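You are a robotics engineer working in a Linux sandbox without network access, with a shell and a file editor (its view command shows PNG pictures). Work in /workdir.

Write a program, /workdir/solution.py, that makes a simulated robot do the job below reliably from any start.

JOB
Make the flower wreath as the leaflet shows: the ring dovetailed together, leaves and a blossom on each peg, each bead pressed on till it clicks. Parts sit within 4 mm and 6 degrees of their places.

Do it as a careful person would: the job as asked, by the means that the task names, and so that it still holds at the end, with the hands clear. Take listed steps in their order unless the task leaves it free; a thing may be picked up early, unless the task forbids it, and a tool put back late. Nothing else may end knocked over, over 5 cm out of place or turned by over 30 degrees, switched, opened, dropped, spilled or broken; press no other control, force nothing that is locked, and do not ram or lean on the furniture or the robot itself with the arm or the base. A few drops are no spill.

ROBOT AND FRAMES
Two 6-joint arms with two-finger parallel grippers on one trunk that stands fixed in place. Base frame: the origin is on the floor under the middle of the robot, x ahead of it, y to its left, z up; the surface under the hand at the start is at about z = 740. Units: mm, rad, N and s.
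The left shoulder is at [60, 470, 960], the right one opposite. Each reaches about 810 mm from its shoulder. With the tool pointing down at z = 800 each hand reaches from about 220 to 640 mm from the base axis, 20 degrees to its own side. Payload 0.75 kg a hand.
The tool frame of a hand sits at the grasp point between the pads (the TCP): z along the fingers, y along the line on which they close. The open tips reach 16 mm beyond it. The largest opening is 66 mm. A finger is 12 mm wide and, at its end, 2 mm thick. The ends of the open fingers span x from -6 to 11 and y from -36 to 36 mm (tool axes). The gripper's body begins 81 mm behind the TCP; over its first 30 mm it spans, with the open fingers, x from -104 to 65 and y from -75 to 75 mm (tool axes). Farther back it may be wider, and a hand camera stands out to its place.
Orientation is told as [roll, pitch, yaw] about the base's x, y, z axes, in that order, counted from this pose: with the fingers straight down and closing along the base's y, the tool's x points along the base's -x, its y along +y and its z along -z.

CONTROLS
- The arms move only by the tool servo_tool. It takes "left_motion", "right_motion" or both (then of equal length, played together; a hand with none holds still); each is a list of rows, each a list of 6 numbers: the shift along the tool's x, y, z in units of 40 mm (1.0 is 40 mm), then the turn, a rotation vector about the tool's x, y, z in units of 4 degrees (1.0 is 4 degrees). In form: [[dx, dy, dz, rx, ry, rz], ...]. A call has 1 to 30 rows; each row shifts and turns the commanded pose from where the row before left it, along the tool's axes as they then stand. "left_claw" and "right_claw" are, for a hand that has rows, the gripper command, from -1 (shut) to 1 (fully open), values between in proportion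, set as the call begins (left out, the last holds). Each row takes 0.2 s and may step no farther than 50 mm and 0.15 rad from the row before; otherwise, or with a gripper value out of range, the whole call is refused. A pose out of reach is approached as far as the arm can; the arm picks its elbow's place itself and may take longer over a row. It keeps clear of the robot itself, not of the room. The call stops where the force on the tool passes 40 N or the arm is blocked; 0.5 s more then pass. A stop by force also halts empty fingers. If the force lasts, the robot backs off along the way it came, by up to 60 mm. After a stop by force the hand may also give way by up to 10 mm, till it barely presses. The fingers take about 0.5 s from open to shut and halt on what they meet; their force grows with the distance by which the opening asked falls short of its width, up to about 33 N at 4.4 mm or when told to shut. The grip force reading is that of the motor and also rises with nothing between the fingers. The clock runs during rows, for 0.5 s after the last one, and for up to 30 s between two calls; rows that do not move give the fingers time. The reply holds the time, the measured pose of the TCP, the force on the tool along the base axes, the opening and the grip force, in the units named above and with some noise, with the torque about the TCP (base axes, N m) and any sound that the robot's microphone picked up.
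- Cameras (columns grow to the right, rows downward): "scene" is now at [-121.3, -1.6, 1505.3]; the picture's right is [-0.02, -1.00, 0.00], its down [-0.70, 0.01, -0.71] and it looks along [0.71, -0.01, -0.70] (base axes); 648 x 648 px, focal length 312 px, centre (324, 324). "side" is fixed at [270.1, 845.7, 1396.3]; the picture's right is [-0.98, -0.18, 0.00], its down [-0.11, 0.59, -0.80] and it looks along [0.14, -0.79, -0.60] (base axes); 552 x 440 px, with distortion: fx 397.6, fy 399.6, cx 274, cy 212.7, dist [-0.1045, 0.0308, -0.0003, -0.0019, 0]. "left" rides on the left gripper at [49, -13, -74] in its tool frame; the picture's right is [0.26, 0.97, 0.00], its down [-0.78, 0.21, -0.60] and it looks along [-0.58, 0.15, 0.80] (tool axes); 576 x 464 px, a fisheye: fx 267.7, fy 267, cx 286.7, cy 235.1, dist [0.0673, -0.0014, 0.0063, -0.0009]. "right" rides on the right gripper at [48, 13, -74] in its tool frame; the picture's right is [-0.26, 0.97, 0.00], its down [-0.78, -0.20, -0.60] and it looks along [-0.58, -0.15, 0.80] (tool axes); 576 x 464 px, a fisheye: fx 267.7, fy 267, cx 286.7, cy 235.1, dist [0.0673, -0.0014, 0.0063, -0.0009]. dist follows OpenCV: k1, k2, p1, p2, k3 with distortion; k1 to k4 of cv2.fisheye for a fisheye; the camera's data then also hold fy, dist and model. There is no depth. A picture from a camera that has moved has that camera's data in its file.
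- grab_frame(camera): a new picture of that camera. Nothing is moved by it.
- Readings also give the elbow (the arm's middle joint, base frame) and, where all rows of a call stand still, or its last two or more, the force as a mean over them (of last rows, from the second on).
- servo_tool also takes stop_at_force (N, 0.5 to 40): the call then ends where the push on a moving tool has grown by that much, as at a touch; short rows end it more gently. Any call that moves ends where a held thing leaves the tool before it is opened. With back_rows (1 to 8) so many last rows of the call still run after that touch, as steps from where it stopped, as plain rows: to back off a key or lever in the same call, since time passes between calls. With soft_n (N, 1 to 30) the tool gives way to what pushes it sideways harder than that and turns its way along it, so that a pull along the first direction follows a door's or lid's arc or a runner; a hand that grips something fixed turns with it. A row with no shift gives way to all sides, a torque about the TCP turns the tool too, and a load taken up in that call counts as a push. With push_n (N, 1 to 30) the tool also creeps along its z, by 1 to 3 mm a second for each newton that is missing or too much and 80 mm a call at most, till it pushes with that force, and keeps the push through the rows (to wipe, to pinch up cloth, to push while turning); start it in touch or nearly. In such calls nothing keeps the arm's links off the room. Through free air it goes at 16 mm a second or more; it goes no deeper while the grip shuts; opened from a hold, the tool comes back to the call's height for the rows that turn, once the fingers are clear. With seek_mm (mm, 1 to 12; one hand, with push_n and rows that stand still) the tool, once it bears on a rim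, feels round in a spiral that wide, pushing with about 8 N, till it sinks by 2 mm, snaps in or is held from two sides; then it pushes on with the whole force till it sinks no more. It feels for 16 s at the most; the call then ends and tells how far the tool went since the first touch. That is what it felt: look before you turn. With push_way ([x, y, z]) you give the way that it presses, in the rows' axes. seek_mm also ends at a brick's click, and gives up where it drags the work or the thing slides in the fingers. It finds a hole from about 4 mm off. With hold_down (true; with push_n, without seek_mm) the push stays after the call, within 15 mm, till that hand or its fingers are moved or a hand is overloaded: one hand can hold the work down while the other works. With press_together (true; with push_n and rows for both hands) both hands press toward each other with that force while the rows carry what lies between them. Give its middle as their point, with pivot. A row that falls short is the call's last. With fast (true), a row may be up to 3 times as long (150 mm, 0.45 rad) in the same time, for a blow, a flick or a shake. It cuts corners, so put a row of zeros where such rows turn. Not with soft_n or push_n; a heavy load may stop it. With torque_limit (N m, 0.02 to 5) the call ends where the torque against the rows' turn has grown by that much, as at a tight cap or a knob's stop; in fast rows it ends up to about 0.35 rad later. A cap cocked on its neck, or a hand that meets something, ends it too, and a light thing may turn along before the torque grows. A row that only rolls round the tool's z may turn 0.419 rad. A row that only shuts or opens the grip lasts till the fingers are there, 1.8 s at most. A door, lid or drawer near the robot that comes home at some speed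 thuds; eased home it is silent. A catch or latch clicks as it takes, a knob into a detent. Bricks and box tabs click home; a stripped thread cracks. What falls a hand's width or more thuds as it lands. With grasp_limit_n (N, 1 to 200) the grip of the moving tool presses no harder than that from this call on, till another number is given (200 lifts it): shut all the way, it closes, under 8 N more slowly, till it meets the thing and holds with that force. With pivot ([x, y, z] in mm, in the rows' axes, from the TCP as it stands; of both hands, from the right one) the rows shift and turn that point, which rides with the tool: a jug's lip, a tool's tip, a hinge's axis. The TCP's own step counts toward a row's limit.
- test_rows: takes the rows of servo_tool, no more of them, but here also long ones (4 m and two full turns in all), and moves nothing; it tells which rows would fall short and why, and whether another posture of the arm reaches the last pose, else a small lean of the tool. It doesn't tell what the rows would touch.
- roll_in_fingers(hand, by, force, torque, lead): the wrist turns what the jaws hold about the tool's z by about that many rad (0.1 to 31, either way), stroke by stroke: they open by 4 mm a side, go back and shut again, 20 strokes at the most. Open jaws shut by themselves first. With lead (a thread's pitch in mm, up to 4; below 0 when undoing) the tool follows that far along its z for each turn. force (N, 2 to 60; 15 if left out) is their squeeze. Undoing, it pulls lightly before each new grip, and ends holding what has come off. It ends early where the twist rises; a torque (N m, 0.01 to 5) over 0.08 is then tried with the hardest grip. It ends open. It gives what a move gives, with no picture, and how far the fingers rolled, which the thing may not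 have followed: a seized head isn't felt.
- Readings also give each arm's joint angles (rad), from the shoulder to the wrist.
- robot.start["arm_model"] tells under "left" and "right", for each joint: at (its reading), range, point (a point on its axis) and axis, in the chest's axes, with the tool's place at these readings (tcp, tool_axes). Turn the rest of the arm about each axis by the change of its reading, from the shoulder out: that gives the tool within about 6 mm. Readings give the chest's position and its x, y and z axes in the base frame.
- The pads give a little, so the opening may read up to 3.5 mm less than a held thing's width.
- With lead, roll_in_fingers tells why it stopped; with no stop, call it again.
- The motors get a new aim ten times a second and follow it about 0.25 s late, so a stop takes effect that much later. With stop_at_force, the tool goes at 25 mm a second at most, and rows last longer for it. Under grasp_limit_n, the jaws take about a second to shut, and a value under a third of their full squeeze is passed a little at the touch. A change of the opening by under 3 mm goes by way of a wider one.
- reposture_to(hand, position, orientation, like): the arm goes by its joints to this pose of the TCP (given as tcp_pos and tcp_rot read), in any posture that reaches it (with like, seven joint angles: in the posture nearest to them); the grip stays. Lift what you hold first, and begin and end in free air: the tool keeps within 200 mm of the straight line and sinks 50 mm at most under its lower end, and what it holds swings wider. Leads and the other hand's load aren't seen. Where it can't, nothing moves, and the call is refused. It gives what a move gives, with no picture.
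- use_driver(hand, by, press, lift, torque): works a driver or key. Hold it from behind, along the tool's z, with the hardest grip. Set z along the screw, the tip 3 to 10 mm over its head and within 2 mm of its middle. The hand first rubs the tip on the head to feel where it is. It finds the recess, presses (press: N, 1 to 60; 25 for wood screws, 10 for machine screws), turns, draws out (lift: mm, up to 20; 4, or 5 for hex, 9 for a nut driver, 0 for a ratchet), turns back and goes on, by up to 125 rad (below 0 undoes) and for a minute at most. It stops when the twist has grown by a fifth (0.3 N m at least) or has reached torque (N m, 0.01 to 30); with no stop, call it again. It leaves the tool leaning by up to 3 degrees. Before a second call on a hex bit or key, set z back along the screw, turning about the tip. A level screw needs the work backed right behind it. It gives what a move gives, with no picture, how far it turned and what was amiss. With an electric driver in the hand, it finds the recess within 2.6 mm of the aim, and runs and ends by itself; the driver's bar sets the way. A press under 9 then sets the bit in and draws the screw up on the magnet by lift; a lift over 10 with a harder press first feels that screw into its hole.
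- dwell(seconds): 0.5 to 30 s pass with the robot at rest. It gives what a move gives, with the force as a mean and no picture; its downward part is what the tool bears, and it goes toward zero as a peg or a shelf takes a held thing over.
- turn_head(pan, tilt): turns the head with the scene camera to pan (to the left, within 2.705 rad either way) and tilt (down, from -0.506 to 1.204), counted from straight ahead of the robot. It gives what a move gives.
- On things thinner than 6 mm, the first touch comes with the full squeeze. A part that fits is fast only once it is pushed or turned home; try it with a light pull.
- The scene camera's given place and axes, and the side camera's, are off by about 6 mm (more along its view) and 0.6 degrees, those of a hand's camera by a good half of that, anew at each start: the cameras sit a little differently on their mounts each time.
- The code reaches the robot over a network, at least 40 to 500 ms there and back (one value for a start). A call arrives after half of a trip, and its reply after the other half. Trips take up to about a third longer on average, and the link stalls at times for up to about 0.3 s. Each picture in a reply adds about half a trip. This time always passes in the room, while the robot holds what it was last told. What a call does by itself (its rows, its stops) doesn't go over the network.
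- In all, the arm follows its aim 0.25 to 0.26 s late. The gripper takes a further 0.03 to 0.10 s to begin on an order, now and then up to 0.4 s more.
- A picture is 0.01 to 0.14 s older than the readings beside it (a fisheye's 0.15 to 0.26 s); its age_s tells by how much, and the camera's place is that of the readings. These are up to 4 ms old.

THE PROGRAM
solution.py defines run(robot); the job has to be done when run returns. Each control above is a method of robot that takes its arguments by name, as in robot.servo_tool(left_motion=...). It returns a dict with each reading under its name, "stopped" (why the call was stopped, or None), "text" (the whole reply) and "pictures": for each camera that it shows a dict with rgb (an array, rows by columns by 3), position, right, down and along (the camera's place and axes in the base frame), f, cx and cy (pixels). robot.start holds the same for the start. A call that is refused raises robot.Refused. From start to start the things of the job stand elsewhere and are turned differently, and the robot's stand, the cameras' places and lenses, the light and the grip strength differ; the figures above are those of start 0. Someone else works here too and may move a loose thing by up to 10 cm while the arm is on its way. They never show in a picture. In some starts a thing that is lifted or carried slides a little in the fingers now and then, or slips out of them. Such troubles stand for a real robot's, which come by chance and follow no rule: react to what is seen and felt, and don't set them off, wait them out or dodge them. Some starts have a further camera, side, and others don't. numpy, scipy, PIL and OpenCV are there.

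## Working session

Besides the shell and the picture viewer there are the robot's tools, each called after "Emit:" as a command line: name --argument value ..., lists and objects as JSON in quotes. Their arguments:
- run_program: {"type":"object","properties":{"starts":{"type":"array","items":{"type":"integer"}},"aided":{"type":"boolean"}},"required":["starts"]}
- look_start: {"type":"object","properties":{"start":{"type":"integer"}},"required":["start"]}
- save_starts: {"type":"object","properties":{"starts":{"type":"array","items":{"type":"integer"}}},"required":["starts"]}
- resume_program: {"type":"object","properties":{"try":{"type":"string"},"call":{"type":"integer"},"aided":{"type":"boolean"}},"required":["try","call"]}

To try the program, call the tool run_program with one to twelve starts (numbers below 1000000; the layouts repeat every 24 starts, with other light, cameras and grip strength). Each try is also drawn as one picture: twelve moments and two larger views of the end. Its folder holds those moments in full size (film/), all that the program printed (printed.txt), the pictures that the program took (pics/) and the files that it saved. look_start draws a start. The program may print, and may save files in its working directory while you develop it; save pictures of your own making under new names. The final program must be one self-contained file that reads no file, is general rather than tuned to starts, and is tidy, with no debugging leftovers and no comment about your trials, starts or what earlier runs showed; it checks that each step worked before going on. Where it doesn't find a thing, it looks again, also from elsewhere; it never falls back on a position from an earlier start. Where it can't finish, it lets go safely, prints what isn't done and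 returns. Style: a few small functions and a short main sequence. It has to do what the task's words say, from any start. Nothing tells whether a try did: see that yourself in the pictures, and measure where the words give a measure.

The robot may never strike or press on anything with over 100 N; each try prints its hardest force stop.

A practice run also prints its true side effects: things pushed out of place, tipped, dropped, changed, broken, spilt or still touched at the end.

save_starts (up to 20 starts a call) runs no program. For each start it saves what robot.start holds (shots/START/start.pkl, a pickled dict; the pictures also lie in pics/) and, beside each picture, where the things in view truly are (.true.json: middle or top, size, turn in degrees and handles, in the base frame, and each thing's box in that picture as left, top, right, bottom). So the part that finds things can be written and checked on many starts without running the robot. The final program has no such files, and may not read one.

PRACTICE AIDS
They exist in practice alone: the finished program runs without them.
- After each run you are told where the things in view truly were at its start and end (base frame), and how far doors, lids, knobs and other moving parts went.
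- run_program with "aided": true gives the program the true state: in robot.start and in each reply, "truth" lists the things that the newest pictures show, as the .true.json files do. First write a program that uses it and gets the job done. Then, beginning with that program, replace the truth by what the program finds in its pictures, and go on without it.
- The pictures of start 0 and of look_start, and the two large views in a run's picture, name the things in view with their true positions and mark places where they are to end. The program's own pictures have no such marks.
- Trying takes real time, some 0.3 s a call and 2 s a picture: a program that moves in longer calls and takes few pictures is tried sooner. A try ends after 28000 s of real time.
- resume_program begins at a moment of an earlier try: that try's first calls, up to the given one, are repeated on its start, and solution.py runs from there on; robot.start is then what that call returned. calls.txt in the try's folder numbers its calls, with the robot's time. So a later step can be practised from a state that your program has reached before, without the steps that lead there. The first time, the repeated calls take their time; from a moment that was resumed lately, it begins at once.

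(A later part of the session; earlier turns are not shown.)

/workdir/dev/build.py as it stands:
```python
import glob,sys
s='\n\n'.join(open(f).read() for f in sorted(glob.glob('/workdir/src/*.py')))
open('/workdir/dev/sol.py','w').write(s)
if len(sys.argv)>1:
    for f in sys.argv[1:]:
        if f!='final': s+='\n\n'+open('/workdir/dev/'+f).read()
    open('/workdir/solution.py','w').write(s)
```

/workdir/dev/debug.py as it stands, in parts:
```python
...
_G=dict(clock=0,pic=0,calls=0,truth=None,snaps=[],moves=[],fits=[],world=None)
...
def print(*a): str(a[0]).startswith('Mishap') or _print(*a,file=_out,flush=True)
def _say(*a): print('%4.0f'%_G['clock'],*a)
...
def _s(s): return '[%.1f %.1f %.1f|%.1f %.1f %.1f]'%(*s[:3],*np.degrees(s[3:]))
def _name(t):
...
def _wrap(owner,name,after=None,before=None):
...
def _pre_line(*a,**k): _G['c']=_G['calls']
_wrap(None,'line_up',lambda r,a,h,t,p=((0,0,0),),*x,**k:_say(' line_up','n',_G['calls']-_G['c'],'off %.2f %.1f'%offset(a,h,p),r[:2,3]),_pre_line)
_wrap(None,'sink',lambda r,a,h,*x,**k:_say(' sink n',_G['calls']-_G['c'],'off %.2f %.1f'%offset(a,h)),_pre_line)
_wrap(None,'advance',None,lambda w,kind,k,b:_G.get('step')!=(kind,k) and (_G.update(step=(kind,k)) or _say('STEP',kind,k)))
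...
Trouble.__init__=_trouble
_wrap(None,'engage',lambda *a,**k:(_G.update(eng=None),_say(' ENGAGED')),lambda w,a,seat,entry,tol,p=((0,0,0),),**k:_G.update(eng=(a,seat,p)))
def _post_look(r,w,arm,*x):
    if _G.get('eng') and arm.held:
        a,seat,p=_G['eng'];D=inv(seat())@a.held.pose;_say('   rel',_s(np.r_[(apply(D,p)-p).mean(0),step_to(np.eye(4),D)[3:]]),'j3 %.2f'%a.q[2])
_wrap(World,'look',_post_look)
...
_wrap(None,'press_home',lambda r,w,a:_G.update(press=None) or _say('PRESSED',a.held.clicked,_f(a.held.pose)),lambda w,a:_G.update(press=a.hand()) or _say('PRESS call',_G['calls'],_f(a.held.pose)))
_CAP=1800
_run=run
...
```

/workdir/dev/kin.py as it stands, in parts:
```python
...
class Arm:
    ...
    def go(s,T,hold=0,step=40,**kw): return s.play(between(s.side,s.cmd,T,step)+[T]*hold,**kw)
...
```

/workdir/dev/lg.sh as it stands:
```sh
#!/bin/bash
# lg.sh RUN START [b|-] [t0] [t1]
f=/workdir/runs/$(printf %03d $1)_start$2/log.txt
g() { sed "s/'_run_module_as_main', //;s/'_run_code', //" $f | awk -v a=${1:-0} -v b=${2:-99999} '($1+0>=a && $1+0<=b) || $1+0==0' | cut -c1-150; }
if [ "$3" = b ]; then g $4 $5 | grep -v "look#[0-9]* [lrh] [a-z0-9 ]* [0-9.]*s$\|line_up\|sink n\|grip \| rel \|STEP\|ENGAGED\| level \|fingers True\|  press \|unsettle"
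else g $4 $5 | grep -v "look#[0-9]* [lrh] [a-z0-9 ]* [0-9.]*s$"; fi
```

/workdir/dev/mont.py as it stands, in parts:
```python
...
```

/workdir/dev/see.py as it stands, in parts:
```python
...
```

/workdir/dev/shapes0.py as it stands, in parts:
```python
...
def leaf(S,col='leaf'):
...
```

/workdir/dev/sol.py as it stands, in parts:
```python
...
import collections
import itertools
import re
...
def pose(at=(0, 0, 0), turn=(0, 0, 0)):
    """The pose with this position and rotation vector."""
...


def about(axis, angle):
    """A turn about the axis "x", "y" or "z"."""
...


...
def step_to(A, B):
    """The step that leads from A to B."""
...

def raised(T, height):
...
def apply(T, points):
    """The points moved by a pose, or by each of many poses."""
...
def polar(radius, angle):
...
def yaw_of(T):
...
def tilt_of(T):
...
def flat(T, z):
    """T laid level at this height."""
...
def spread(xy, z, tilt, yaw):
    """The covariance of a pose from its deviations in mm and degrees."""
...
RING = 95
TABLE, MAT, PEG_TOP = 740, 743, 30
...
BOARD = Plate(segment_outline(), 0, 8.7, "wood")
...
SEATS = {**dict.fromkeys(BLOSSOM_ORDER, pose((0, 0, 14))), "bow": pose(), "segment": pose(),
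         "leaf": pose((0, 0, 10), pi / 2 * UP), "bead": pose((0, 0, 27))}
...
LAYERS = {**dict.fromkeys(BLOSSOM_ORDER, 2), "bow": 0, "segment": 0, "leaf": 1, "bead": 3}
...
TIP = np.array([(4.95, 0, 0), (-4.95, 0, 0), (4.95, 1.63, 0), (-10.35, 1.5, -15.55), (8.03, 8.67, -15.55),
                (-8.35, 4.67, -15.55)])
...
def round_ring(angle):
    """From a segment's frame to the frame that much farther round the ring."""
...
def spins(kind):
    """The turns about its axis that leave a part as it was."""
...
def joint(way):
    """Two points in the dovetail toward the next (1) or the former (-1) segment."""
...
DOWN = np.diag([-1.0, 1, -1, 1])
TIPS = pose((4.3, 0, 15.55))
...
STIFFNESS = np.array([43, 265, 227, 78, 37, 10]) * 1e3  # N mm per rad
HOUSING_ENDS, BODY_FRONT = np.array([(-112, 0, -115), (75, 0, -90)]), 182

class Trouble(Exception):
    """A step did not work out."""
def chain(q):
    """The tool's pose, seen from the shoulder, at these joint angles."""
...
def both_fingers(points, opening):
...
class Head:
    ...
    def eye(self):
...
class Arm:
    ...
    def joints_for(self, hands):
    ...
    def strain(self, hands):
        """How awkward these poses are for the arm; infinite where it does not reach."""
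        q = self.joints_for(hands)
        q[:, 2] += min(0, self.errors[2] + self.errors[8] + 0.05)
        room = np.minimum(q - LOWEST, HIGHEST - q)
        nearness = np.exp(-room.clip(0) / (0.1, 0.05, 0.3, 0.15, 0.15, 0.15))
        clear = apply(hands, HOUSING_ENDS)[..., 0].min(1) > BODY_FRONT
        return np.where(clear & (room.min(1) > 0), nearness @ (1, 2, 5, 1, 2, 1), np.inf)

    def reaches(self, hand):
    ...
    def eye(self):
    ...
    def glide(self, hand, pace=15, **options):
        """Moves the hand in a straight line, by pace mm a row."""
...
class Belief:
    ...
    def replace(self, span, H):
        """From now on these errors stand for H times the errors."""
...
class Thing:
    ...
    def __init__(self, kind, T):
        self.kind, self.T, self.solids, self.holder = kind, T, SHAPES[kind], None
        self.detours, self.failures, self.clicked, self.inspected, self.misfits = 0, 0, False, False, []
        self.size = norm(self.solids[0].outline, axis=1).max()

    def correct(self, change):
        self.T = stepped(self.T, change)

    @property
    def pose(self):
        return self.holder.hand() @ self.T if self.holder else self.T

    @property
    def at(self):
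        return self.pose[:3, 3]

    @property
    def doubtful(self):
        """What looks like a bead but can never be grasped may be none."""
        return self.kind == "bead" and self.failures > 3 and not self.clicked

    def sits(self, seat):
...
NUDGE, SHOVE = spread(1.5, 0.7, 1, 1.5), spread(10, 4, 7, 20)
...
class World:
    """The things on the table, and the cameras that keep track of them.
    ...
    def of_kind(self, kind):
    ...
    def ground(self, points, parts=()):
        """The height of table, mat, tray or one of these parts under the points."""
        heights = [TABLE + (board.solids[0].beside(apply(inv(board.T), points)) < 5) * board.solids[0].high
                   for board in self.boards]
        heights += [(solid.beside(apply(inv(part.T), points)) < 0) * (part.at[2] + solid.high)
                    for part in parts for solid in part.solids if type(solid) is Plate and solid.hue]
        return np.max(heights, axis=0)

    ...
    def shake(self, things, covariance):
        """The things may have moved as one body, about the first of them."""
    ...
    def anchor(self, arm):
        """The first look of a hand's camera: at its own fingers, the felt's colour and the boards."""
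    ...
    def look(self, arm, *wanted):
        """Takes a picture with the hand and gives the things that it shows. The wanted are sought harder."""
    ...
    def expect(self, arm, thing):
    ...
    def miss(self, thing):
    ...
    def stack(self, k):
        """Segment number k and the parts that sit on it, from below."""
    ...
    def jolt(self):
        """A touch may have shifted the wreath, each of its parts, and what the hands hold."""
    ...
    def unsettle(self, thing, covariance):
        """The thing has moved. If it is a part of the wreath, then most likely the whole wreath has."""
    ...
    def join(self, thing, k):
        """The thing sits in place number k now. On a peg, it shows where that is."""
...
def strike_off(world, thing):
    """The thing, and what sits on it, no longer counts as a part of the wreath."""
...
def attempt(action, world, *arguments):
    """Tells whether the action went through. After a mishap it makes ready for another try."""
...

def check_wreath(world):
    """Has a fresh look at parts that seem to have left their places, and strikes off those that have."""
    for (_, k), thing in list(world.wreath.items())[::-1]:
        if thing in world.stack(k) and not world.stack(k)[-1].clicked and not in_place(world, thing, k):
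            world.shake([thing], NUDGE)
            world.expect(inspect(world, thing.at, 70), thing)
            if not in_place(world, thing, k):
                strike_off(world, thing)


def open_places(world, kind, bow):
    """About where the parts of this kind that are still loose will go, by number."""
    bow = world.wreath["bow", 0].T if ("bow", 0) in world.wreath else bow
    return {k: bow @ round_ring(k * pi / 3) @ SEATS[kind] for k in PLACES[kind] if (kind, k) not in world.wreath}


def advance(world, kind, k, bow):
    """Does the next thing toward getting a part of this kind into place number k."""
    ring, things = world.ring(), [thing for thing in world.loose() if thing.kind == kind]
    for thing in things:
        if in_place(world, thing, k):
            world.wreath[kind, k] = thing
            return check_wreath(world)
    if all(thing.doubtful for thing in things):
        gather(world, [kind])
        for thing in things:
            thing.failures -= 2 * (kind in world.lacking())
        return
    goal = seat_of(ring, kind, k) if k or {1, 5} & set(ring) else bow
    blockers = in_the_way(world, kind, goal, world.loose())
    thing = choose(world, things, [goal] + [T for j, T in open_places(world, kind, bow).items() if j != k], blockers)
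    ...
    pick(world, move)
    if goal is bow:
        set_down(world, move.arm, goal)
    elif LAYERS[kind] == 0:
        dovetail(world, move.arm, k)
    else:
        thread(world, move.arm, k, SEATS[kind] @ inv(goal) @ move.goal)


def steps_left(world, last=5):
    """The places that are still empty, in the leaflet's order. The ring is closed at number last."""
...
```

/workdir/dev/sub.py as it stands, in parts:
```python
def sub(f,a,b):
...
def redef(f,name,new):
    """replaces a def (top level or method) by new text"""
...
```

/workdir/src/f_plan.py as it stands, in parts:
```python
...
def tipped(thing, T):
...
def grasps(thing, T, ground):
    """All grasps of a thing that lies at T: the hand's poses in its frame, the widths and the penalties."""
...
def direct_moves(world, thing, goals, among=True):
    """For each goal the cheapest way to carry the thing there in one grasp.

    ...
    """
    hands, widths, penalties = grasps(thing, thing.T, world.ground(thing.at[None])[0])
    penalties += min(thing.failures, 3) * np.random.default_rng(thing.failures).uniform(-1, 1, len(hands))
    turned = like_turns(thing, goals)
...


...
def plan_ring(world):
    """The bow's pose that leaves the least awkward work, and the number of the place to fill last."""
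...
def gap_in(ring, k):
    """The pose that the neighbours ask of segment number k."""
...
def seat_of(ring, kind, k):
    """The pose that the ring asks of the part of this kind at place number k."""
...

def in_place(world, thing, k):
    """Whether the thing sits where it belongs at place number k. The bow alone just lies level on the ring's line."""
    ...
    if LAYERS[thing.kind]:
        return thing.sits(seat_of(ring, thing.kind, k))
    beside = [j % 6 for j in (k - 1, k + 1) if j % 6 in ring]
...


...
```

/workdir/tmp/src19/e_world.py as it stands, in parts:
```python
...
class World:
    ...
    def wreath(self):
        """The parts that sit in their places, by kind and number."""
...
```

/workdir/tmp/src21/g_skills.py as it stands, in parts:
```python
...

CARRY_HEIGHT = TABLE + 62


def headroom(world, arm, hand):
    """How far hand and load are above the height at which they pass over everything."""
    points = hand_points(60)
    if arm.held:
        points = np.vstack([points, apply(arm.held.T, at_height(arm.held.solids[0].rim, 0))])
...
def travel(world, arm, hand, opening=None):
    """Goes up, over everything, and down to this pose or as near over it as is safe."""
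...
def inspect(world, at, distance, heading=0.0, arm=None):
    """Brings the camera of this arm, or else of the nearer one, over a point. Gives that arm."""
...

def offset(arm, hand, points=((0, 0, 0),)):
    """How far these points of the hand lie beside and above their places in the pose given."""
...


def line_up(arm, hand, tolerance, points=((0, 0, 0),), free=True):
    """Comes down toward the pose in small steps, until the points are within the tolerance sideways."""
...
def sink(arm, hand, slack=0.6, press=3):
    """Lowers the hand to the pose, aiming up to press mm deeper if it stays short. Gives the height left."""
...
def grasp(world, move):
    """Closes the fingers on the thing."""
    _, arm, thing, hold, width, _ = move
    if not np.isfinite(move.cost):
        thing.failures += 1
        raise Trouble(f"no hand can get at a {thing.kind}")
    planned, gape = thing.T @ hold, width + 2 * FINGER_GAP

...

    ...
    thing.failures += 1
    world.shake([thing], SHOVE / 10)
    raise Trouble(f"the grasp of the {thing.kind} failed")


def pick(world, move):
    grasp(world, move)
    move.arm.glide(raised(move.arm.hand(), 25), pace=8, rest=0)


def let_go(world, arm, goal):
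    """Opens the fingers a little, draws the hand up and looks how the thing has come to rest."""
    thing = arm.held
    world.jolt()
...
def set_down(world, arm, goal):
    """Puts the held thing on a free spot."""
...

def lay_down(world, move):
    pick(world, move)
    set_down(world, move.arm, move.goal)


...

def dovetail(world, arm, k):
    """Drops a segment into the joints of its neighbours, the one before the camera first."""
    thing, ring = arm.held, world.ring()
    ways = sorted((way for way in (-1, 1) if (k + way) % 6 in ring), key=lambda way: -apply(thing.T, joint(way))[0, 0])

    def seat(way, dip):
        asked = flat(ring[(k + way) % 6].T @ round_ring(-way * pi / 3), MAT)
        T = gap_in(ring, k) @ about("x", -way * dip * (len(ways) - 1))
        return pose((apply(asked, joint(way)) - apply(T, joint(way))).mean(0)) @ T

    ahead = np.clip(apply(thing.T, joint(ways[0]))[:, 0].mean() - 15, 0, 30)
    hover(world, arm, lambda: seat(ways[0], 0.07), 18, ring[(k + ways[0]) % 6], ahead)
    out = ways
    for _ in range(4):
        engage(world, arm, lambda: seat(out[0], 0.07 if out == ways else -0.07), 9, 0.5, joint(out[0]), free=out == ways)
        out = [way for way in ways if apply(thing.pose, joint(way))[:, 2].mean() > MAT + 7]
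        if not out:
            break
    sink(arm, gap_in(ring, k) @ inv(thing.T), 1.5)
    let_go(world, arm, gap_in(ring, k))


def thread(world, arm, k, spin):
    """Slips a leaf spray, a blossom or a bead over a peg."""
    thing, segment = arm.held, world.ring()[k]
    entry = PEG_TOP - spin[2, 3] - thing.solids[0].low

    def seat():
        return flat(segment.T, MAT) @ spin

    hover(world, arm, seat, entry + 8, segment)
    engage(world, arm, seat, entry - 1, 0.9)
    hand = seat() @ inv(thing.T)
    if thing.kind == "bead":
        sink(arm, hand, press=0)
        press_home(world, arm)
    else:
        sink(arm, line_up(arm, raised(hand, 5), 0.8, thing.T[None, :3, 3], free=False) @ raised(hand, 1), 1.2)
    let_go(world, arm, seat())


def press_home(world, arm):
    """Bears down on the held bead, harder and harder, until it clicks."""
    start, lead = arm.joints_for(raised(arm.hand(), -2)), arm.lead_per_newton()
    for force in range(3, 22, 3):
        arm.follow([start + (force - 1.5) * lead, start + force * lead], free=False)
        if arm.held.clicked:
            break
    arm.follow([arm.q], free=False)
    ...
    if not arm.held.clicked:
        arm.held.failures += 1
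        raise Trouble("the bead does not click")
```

```bash
cd /workdir && cat > dev/e1.py <<'E'
from sub import *
sub('d','HOUSING_ENDS, BODY_FRONT = np.array([(-112, 0, -115), (75, 0, -90)]), 182','HOUSING_ENDS, BODY_FRONT = np.array([(-112, -28, -115), (-112, 28, -115), (75, 0, -90)]), 200')
sub('d','''        clear = apply(hands, HOUSING_ENDS)[..., 0].min(1) > BODY_FRONT
''','''        front = pose((350, 0, MAT)) @ DOWN
        as_read = self.shoulder @ chain(self.joints_for(front)) @ TIPS @ inv(front)
        clear = apply(as_read @ hands, HOUSING_ENDS)[..., 0].min(1) > BODY_FRONT
''')
sub('g','''    if not np.isfinite(move.cost):
        thing.failures += 1
''','''    if not np.isfinite(move.cost):
''')
sub('g','''    thing.failures += 1
    world.shake([thing], SHOVE / 10)''','''    world.shake([thing], SHOVE / 10)''')
redef('g','pick','''
def handle(world, move, put, *place, lift=25):
    """Takes hold of a thing and puts it in a place. It counts against the thing if that does not go through."""
    move.thing.failures += 1
    grasp(world, move)
    if lift:
        move.arm.glide(raised(move.arm.hand(), lift), pace=8, rest=0)
    put(world, move.arm, *place)
    move.thing.failures -= 1
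''')
redef('g','lay_down','''
def lay_down(world, move):
    handle(world, move, set_down, move.goal)
''')
redef('g','rise','''
def aim(arm, goal, points):
    """The hand's pose that brings the held thing to the goal. To spare the arm it may lean about these points."""
    swings, middle = np.arange(-0.1, 0.105, 0.01), apply(arm.held.T, points).mean(0)
    hands = goal @ inv(arm.held.T) @ np.array([pose(middle, (0, swing, 0)) for swing in swings]) @ pose(-middle)
    return hands[np.argmin(arm.strain(hands).clip(0, 25) + (swings / 0.03) ** 2)]


def rise(arm, hand, points):
    """Lifts the hand off what it touches, up to about this pose."""
    for extra in (1, 3, 5):
        arm.glide(raised(hand, extra), free=False)
        if offset(arm.hand(), hand, points)[1] > -1.5:
            break
''')
redef('g','engage','''
def peck(world, arm, fitting, dither, free):
    """One try at getting the held thing into the fitting. After a miss it is lifted clear again."""
    (seat, points, entry, tolerance), thing = fitting, arm.held
    held = apply(thing.T, points)
    lead = line_up(arm, dither @ aim(arm, seat(entry + 3), points), tolerance, held, free) @ dither
    for depth, lead in ((3.5, lead), (5, pose())):
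        sink(arm, lead @ aim(arm, seat(entry - depth), points), 1.3, 1.5)
        world.jolt()
        world.look(arm, thing)
        if engaged(thing, fitting):
            return
        beside, above = offset(thing.pose, seat(0), points)
        if above > entry - 0.8 or beside > 4:
            break
    rise(arm, aim(arm, seat(entry + 4.5), points), apply(thing.T, points))
    world.look(arm, thing)


def engaged(thing, fitting):
    beside, above = offset(thing.pose, fitting.seat(0), fitting.points)
    return thing.clicked or above < fitting.entry - 2.2 and beside < 4


def engage(world, arm, fittings):
    """Gets the held thing into all of the fittings, trying round about their measured places."""
    thing = arm.held
    for turn in itertools.count():
        out = [fitting for fitting in fittings if not engaged(thing, fitting)]
        if not out:
            return
        seat, points, entry, tolerance = out[0]
        if turn == 4 + 6 * len(fittings) or not arm.reaches(aim(arm, seat(entry), points)):
            world.lost |= {segment for segment in world.ring().values() if norm(segment.at - thing.at) < 120}
            raise Trouble(f"the {thing.kind} does not go in")
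        dither = polar(tolerance * np.sqrt(max(0, turn / len(fittings) - 1) / 2), 2.4 * turn)
        peck(world, arm, out[0], pose((*dither, 0)), free=len(out) == len(fittings))
''')
redef('g','dovetail','''
def dovetail(world, arm, k):
    """Drops a segment into the joints of its neighbours: the one before the camera first, then as on a hinge."""
    thing, ring = arm.held, world.ring()
    ways = sorted((way for way in (-1, 1) if (k + way) % 6 in ring), key=lambda way: -apply(thing.T, joint(way))[0, 0])

    def seat(way, height):
        hinged = apply(thing.pose, joint(-way))[:, 2].mean() < MAT + 6.8
        other_end = height if len(ways) == 1 else min(2, height) if hinged else height + 6.5
        asked = flat(ring[(k + way) % 6].T @ round_ring(-way * pi / 3), MAT + height)
        T = gap_in(ring, k) @ about("x", way * (height - other_end) / RING)
        return pose((apply(asked, joint(way)) - apply(T, joint(way))).mean(0)) @ T

    fittings = [Fitting(functools.partial(seat, way), joint(way), 9, 0.5) for way in ways]
    ahead = np.clip(apply(thing.T, joint(ways[0]))[:, 0].mean() - 15, 0, 30)
    hover(world, arm, fittings[0], ring[(k + ways[0]) % 6], ahead)
    engage(world, arm, fittings)
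    sink(arm, aim(arm, gap_in(ring, k), ORIGIN), 1.5)
    let_go(world, arm, gap_in(ring, k))
''')
redef('g','hover','''
def hover(world, arm, fitting, anchor, ahead=0.0):
    """Carries the held thing to a little over the fitting, which is on the anchor.

    It measures on the way, first from so many mm farther toward the camera's side.
    """
    thing, (seat, points, entry, _) = arm.held, fitting
    hand = aim(arm, seat(entry + 9), points)
    travel(world, arm, pose(ahead * hand[:3, 0] * (1, 1, 0)) @ hand)
    world.shake([thing], spread(0.5, 0.5, 1, 1))
    seen = world.expect(arm, thing)
    if not arm.reaches(aim(arm, seat(0), points)):
        raise Trouble(f"the {thing.kind} is held so that its place is out of reach")
    arm.glide(aim(arm, seat(entry + 9), points))
    if (seen | world.look(arm, thing)).isdisjoint(world.wreath.values()):
        world.miss(anchor)
''')
redef('g','thread','''
def thread(world, arm, k, spin):
    """Slips a leaf spray, a blossom or a bead over peg number k."""
    entry = PEG_TOP - 1 - spin[2, 3] - arm.held.solids[0].low
    peg = Fitting(lambda height: flat(world.ring()[k].T, MAT + height) @ spin, ORIGIN, entry, 0.9)
    hover(world, arm, peg, world.ring()[k])
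    engage(world, arm, [peg])
    settle(world, arm, k)


def settle(world, arm, k):
    """Takes the held thing down its peg. Felt is let go before the finger tips touch what lies below."""
    thing, below = arm.held, world.stack(k)[-1]
    seats = seat_of(world.ring(), thing.kind, k) @ spins(thing.kind)
    seat = seats[np.argmax(seats[:, :3, 0] @ thing.pose[:3, 0])]
    hand = aim(arm, seat, ORIGIN)
    if thing.kind == "bead":
        sink(arm, hand, press=0)
        press_home(world, arm)
    else:
        tips = apply(hand, np.vstack(both_fingers(TIP, arm.opening)))[:, 2].min()
        hand = raised(hand, max(1, below.at[2] + below.solids[0].high + 1.2 - tips))
        lead = line_up(arm, raised(hand, 3), 0.8, thing.T[None, :3, 3], free=False) if offset(arm.hand(), hand)[1] > 3 else pose()
        sink(arm, lead @ hand, 1.5, 1.5)
    let_go(world, arm, seat)
''')
sub('g','''        arm.held.failures += 1
''','')
redef('g','offset','''
def offset(T, goal, points=ORIGIN):
    """How far these points of a body at T lie beside and above their places at the goal."""
    off = apply(T, points) - apply(goal, points)
    return norm(off[:, :2], axis=1).max(), off[:, 2].mean()
''')
s=open('/workdir/src/g_skills.py').read().replace('offset(arm, ','offset(arm.hand(), ').replace('points=((0, 0, 0),)','points=ORIGIN')
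s=s.replace('''CARRY_HEIGHT = TABLE + 62
''','''CARRY_HEIGHT = TABLE + 62
ORIGIN = np.zeros((1, 3))

# A dovetail or a peg for the held thing. seat(height) is the thing's pose when its points are that far
# over their places, entry the height at which they go in, and tolerance how well they must be aimed.
Fitting = collections.namedtuple("Fitting", "seat points entry tolerance")
''')
open('/workdir/src/g_skills.py','w').write(s)
sub('a','import itertools','import functools\nimport itertools')
redef('h','check_wreath','''
def check_wreath(world):
    """Has a fresh look at parts that seem to have left their places, and strikes off those that have."""
    for (kind, k), thing in list(world.wreath.items())[::-1]:
        locked = kind == "bead" or LAYERS[kind] == 0 and len(world.ring()) == 6
        if thing in world.stack(k) and not (locked or thing.stubborn or in_place(world, thing, k)):
            world.unsettle(thing, NUDGE)
            world.expect(inspect(world, thing.at, 70), thing)
            if not in_place(world, thing, k):
                strike_off(world, thing)


def review(world):
    """Looks the whole wreath over from two sides."""
    for side in (1, -1):
        world.jolt()
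        world.look(inspect(world, apply(world.ring()[0].T, (-RING, 0, 0)) + (0, 60 * side, 0), 90, -side * pi / 2, world.arms[0]))
    check_wreath(world)


def straighten(world, thing, k):
    """Turns and lowers a part that is on its peg, but awry. Lifting it off might take the segment along."""
    thing.nudges += 1
    twist = misfit(thing, seat_of(world.ring(), thing.kind, k))[2]
    handle(world, direct_moves(world, thing, [thing.T])[0], settle, k, lift=5 * (thing.kind == "leaf" and twist > 0.3))
''')
sub('h','''        if in_place(world, thing, k):
            world.wreath[kind, k] = thing
            return check_wreath(world)
''','''        on_peg = LAYERS[kind] > 0 and misfit(thing, ring[k].T)[0] < 3.5
        if in_place(world, thing, k) or on_peg and thing.stubborn:
            world.join(thing, k)
            return check_wreath(world)
        if on_peg and not tipped(thing, thing.T):
            return straighten(world, thing, k)
''')
sub('h','''    pick(world, move)
    if goal is bow:
        set_down(world, move.arm, goal)
    elif LAYERS[kind] == 0:
        dovetail(world, move.arm, k)
    else:
        thread(world, move.arm, k, SEATS[kind] @ inv(goal) @ move.goal)
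''','''    if goal is bow:
        return lay_down(world, move)
    if LAYERS[kind] == 0:
        return handle(world, move, dovetail, k)
    return handle(world, move, thread, k, SEATS[kind] @ inv(goal) @ move.goal)
''')
redef('e','sits','''
    @property
    def stubborn(self):
        """After a few tries a part is left as it sits on its peg."""
        return self.nudges > 3
''')
sub('e','''        self.detours, self.failures, self.clicked, self.inspected, self.misfits = 0, 0, False, False, []
''','''        self.detours, self.failures, self.nudges = 0, 0, 0
        self.clicked, self.inspected, self.misfits = False, False, []
''')
sub('f','''def in_place(''','''def misfit(thing, seat):
    """How far the thing lies beside the seat and above it, and how far it is turned from it."""
    off, period = inv(seat) @ thing.pose, 2 * pi / len(spins(thing.kind))
    return norm(off[:2, 3]), off[2, 3], abs((yaw_of(off) + period / 2) % period - period / 2)


def sits(thing, seat):
    """Whether the thing rests in this place, and a bead only once it has clicked."""
    beside, above, twist = misfit(thing, seat)
    if thing.kind == "bead":
        return thing.clicked and beside < 30
    level = tilt_of(thing.pose) < (0.045 if thing.solids[0] is BOARD else 0.09)
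    return beside < 3.5 and abs(above) < 2.9 and twist < 0.08 and level


def in_place(''')
s=open('/workdir/src/f_plan.py').read().replace('thing.sits(','sits(thing, ');open('/workdir/src/f_plan.py','w').write(s)
sub('f','''    hands, widths, penalties = grasps(thing, thing.T, world.ground(thing.at[None])[0])
''','''    leaves = [leaf for leaf in world.of_kind("leaf") if leaf.at[2] < thing.at[2] - 2]
    hands, widths, penalties = grasps(thing, thing.T, world.ground(thing.at[None], leaves)[0])
''')
sub('e',' if type(solid) is Plate and solid.hue]',' if type(solid) is Plate]')
redef('h','run','''
def build(world):
    """Works through the leaflet's steps until a last look finds all in place, or a step will not go."""
    bow, last = plan_ring(world)
    tries = collections.Counter()
    while (steps := steps_left(world, last)) and tries[steps[0]] < 20:
        tries[steps[0]] += 1
        attempt(advance, world, *steps[0], bow)
        if not steps_left(world):
            attempt(review, world)


def report(world):
    awry = [(kind, k) for (kind, k), thing in world.wreath.items() if not in_place(world, thing, k)]
    for kind, k in steps_left(world) + awry:
        print(f"Not done: the {kind} at place {k}, counted round the ring from the bow.")


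def run(robot):
    world = World(robot)
    if any(attempt(look_round, world) for _ in range(3)):
        build(world)
    attempt(recover, world)
    attempt(make_way, world, None)
    report(world)
''')
sub('dev/debug.py','''_say(' line_up','n',_G['calls']-_G['c'],'off %.2f %.1f'%offset(a,h,p)''','''_say(' line_up','n',_G['calls']-_G['c'],'off %.2f %.1f'%offset(a.hand(),h,p)''')
sub('dev/debug.py',"%offset(a,h))","%offset(a.hand(),h))")
sub('dev/debug.py',"lambda w,a,seat,entry,tol,p=((0,0,0),),**k:_G.update(eng=(a,seat,p)))","lambda w,a,fs:_G.update(eng=(a,fs)))")
sub('dev/debug.py','''a,seat,p=_G['eng'];D=inv(seat())@a.held.pose;_say('   rel',_s(np.r_[(apply(D,p)-p).mean(0),step_to(np.eye(4),D)[3:]]),'j3 %.2f'%a.q[2])''','''a,fs=_G['eng'];_say('   rel',*[_s(np.r_[(apply(D,f.points)-f.points).mean(0),step_to(np.eye(4),D)[3:]]) for f in fs for D in [inv(f.seat(0))@a.held.pose]],'j3 %.2f'%a.q[2])''')
sub('dev/debug.py',"_CAP=1800","_wrap(None,'straighten',None,lambda w,t,k:_say('STRAIGHTEN',_name(t)))\n_wrap(None,'report',lambda r,w:_say('FINAL',*['%s%d %.1f %.1f %.0f;'%(kind[:2],k,m[0],m[1],np.degrees(m[2])) for (kind,k),t in w.wreath.items() if len(w.ring())>1 for m in [misfit(t,seat_of(w.ring(),kind,k))] if kind!='bead' and (m[0]>1.8 or abs(m[1])>1.8 or m[2]>.04)]))\n_CAP=1800")
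E
python3 dev/e1.py && python3 dev/build.py debug.py && (time python3 dev/fake.py 1) 2>&1 | tail -5; grep -c . log.txt; grep "TROUB\|STRAI\|FINAL\|END\|Error\|File\|Not done" log.txt | head; grep -A14 "STEP segment" log.txt | tail -0; cat dev/fake.py | head -50
```

```text
real	0m20.289s
user	0m20.575s
sys	0m0.455s
471
 681 STRAIGHTEN pu1
 710 STRAIGHTEN pu1
 734 STRAIGHTEN pu1
 748 STRAIGHTEN pu1
 801 STRAIGHTEN pi0
 815 STRAIGHTEN pi0
 829 STRAIGHTEN pi0
 844 STRAIGHTEN pi0
 893 STRAIGHTEN pu0
 908 STRAIGHTEN pu0
# dry run with a perfect arm and no pictures: finds coding errors and plan failures
import sys,pickle,numpy as np
G={};exec(compile(open('/workdir/solution.py').read(),'/workdir/solution.py','exec'),G)
from kin import *
o=pickle.load(open(f'/workdir/runs/008_start{sys.argv[1]}/log.pkl','rb'))
class R:
    class Refused(Exception): pass
    def __init__(s): s.start=o[0];s.T={h:readT(o[0],h) for h in SH};s.w={h:66 for h in SH};s.t=0
    def reply(s):
        d=dict(stopped=None,text='clock'+'\nheard: snap'*(G['_G'].get('press') is not None),clock=s.t)
        for h in SH:
            q=ik(h,s.T[h]);lo,hi=G['friction'](q);s.q=getattr(s,'q',{});s.q[h]=np.clip(s.q.get(h,q),q-hi,q-lo);T=fk(h,s.q[h])
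            d[h+'_tcp_pos']=T[:3,3];d[h+'_tcp_rot']=Rot.from_matrix(T[:3,:3]@R0).as_euler('xyz');d[h+'_gripper_width']=s.w[h];d[h+'_ft_force']=[0,0,0]
        return d
    def turn_head(s,**k): return s.reply()
    def dwell(s,**k): return s.reply()
    def reposture_to(s,hand,position,orientation,like): s.T[hand]=T_(Rof(orientation),position);s.t+=1;return s.reply()
    def servo_tool(s,**k):
        for h in SH:
            for r in k.get(h+'_motion',[]):
                r=np.array(r);assert np.linalg.norm(r[:3])*40<50 and np.radians(np.linalg.norm(r[3:])*4)<.15,r
                s.T[h]=s.T[h]@T_(Rot.from_rotvec(np.radians(4*r[3:])).as_matrix(),40*r[:3]);s.t+=.2
            if h+'_claw' in k: s.w[h]=33*(1+k[h+'_claw']) or W[0]-2
        s.t+=.7;return s.reply()
    def grab_frame(s,camera):
        if camera=='scene': return o[8]
        p=dict(o[0]['pictures'][camera]);C=readT(s.reply(),camera)@np.linalg.inv(readT(o[0],camera))@G['camera_pose'](p)
        p.update(position=C[:3,3],right=C[:3,0],down=C[:3,1],along=C[:3,2]);return dict(pictures={camera:p},text='')
W=[0]
G['World'].study=lambda w,c,v,wanted=():set(w.parts)
def _anchor(w,arm):
    if not w.parts:
        v=w.head.view();w.hide_leaflet(v)
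        for kind,n in G['SETS'].items():
            for sc,T in G['search'](v,kind,*G['PARTS_AREA'],G['RESTING'][kind],n):
                t=w.enter(kind,T,w.head)
                if t.kind not in G['SYMMETRY']: t.T[2,3]=w.ground(t.at[None])[0]-t.solids[0].low
    return True
G['World'].anchor=_anchor
G['_wrap'](None,'grasp',None,lambda w,m:W.__setitem__(0,m.width))
import os;os.chdir('/workdir/tmp');G['run'](R())
```

```bash
cd /workdir && awk '$1>=660 && $1<=712' log.txt | cut -c1-130; tail -8 log.txt | cut -c1-200; grep -B1 -A3 "rel.*\[.*\[" log.txt | head -14 | cut -c1-130
```

```text
 661  line_up n 2 off 0.24 1.2 [0. 0.]
 662  sink n 1 off 0.17 0.1
 663  grip 0.0 -> 48.0
 673  line_up n 2 off 0.22 1.3 [0. 0.]
 675  sink n 1 off 0.03 -0.0
 675    rel [-0.0 0.0 11.5|0.0 0.0 -0.0] j3 1.11
 675  ENGAGED
 676  line_up n 1 off 0.15 2.2 [0. 0.]
 677  sink n 1 off 0.20 0.2
 678  grip 59.0 -> 59.0
 681 PUT pu1 (347.3 79.5 760.5 y160.0 t0.0) 2[-0.1 -0.2 3.5|-0.0 0.0 -0.0]
 681 STRAIGHTEN pu1
 681 PICK call 426 pu1 left cost 0.5 w50 (347.3 79.5 760.5 y160.0 t0.0) lean 11 at [ 2.5  0.8 -0.8] to (347.3 79.5 760.5 y-56.0 t0
 702  line_up n 2 off 0.21 1.1 [0. 0.]
 704  sink n 1 off 0.02 -0.0
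 705  grip 0.0 -> 48.0
 706  sink n 1 off 0.26 0.5
 707  grip 59.0 -> 59.0
 710 PUT pu1 (347.4 79.3 760.5 y160.0 t0.1) 2[-0.3 0.0 3.5|0.0 0.0 0.0]
 710 STRAIGHTEN pu1
 710 PICK call 444 pu1 left cost 0.5 w50 (347.4 79.3 760.5 y160.0 t0.1) lean 11 at [-2.5  0.9 -0.8] to (347.4 79.3 760.5 y160.0 t0
1240  grip 25.0 -> 25.0
1242 PUT be2 (522.3 17.8 760.9 y-19.9 t1.1) 5[-4.1 1.3 -9.1|0.3 1.0 -0.1]
Not done: the purple at place 2, counted round the ring from the bow.
Not done: the pink at place 3, counted round the ring from the bow.
Not done: the purple at place 4, counted round the ring from the bow.
Not done: the blue at place 5, counted round the ring from the bow.
1270 FINAL pu2 0.0 3.5 0; pi3 0.0 3.0 0; pu4 0.0 3.4 0; bl5 0.0 4.0 0;
1270 END calls 877 pics 204 cpu 21
 377  sink n 1 off 0.00 -0.0
 377    rel [-0.0 0.4 5.5|-0.0 -0.0 -0.0] [-0.1 0.0 12.0|3.9 -0.0 -0.0] j3 1.59
 377  line_up n 0 off 0.12 -0.0 [0. 0.]
 378  sink n 1 off 0.00 -0.0
 378    rel [0.1 -0.2 2.0|2.1 -0.0 -0.0] [0.0 0.0 5.5|2.1 -0.0 -0.0] j3 1.57
 378  ENGAGED
 379  sink n 1 off 0.00 -0.0
 380  grip 51.0 -> 51.0
```

```bash
cd /workdir && t=$(grep "does not click" runs/020_start4/log.txt | awk '{print $1}'); dev/lg.sh 20 4 - $((t-22)) $((t+4)) | tail -n +3 | cut -c1-130; grep -h "PICK.* be" runs/019_*/log.txt runs/020_*/log.txt | grep " t[0-9][0-9][0-9.]*) lean" | cut -c1-140 | head -5; for s in 1 3 8 11; do grep -B1 "PRESSED" runs/020_start$s/log.txt | grep -c . ; grep -c "  press" runs/020_start$s/log.txt; done | tr '\n' ' '
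```

```text
1394  line_up n 1 off 0.86 0.4 [0. 0.]
1396  sink n 1 off 1.17 0.9
1396    rel [1.0 0.7 6.3|-0.2 -0.2 -0.2] j3 1.31
1396  ENGAGED
1398  sink n 1 off 1.00 -0.5
1398 PRESS call 941 (302.5 -41.3 769.5 y3.7 t0.2)
1399   press [-0.1 -0.3 -0.3] [ 0.   0.1 -0. ] F [1.4, -1.4, 10.9] w 15.5
1400   press [-0.3 -0.2 -0.4] [-0.   0.   0.1] F [-0.3, 0.2, 11.3] w 15.5
1402   press [-0.3 -0.2 -0.5] [-0.1  0.1  0.2] F [0.9, -3.7, 13.7] w 15.5
1404   press [-0.6 -0.2 -0.4] [-0.2  0.1  0. ] F [1.1, -3.5, 13.1] w 15.5
1405   press [-0.7  0.1 -0.8] [-0.2  0.1 -0.3] F [4.8, -10.0, 17.8] w 15.5
1406   press [-0.9  0.1 -1. ] [-0.1  0.1 -0.4] F [5.7, -12.9, 18.6] w 15.5
1408   press [-1.5  0.4 -1.1] [-0.4  0.  -0.3] F [3.1, -6.2, 19.2] w 15.5
1410   press [-1.7  1.3 -1. ] [-0.5 -0.2 -0.4] F [-1.5, 3.9, -1.2] w 15.6
1410 TROUBLE the bead does not click ['advance', 'thread', 'press_home']
1335 PICK call 852 be4 left cost 3.2 w16 (705.0 205.9 748.3 y144.0 t82.0) lean 37 at [ 1.   0.  -0.1] to (458.0 282.0 757.7 y-120.0 t5.7)
14 10 14 12 14 10 14 10 
```

```bash
cd /workdir && grep "look#\|PUT\|PICK\|TEXT\| bead " runs/020_start4/log.txt | awk '$1>=1362 && $1<=1500' | cut -c1-120 | grep -v "^14[1-6].*look" | head -24; n=$(grep "look#" runs/020_start4/log.txt | awk '$1>=1385 && $1<=1397' | sed 's/.*#\([0-9]*\).*/\1/' | tr '\n' ' '); python3 dev/see.py 20_4 $n sc=1.6 cols=3 crop=150,70,420,300
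```

```text
1362  bead be1 True (344.7 45.8 770.0 y0.0 t0.0) -0.29
1362  look#208 l be1 bo0 le0 le1 le2 le3 ma0 pi0 pu0 se0 se2 se3 se4 tr0 0.3s
1362 PUT be1 (344.7 45.8 770.0 y0.0 t0.0) 2[0.3 0.3 -0.0|0.0 0.3 -3.0]
1362 STEP bead 3
1368  bead be2 True (498.3 404.2 757.0 y0.0 t0.0) -0.13
1368  look#209 l be2 be3 be4 tr0 0.1s
1368 PICK call 921 be2 left cost 1.1 w16 (498.3 404.2 757.0 y0.0 t0.0) lean 21 at [ 0.   0.  -1.6] to (301.7 -40.2 770.0
1372  bead be2 True (497.7 403.4 757.0 y0.0 t0.0) -0.13 -0.26
1372  look#210 l be2 be4 tr0 0.1s
1375  bead be2 True (497.7 403.9 757.0 y0.0 t0.0) -0.13 -0.26 -0.25
1375  look#211 l be2 be4 tr0 0.1s
1391  look#212 l be2 bl1 bo0 le0 le1 le2 le4 ma0 pi0 pu0 pu1 se0 se1 se2 se3 se4 0.4s
1392  look#213 l be2 bl1 bo0 le0 le1 le2 le3 le4 ma0 pi0 pu0 pu1 se0 se1 se2 se3 se4 0.3s
1396  look#214 l be2 bl1 bo0 le0 le1 le2 le4 ma0 pi0 pu0 pu1 se0 se1 se2 se3 se4 0.4s
1410 TROUBLE the bead does not click ['advance', 'thread', 'press_home']
1425  bead be2 True (369.5 -5.6 750.0 y0.0 t0.0) -0.26
1425 PUT be2 (369.5 -5.6 750.0 y0.0 t0.0)
1432  bead be4 True (507.5 440.4 747.0 y0.0 t0.0) -0.28
1432 PICK call 964 be4 left cost 1.0 w16 (507.5 440.4 747.0 y0.0 t0.0) lean 11 at [ 0.  0. -2.] to (300.1 -39.6 770.0 y3
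1435  bead be4 True (507.1 440.2 747.0 y0.0 t0.0) -0.28 -0.30
1437  bead be4 True (507.4 440.2 747.0 y0.0 t0.0) -0.28 -0.30 -0.30
1459 TEXT heard: snap
1466  bead be4 True (300.2 -39.9 770.3 y0.0 t0.0) -0.30
1466 PUT be4 (300.2 -39.9 770.3 y0.0 t0.0) 3[-0.2 -0.4 0.6|-0.2 0.1 -2.7]
```

View /workdir/tmp/m.png

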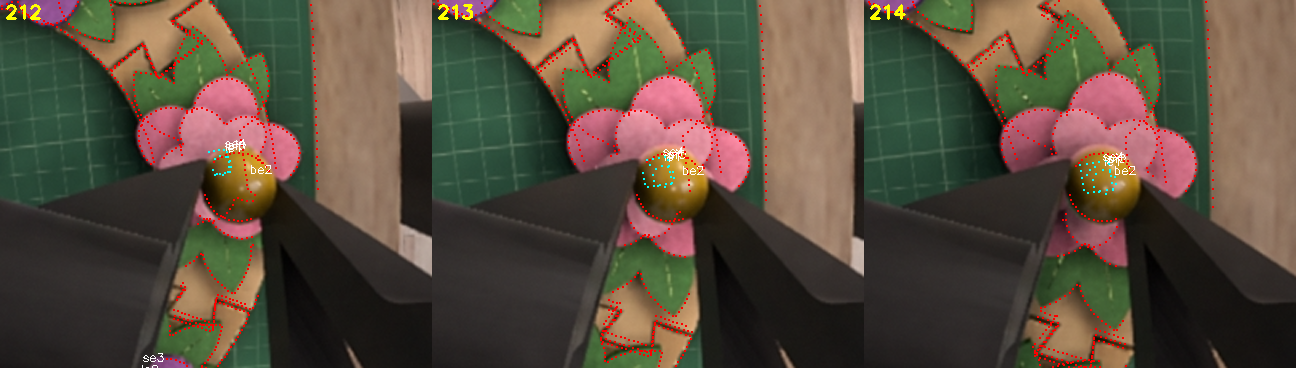

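```bash
cd /workdir && sed -i 's/_CAP=1800/_CAP=1900/' dev/debug.py && python3 dev/build.py debug.py && for n in 0 3 6; do python3 dev/fake.py $n; grep "TROUB\|Error\|File\|END" log.txt | head -5; done
```

```text
1278 END calls 887 pics 206 cpu 24
1398 END calls 949 pics 216 cpu 22
1292 END calls 872 pics 200 cpu 18
```

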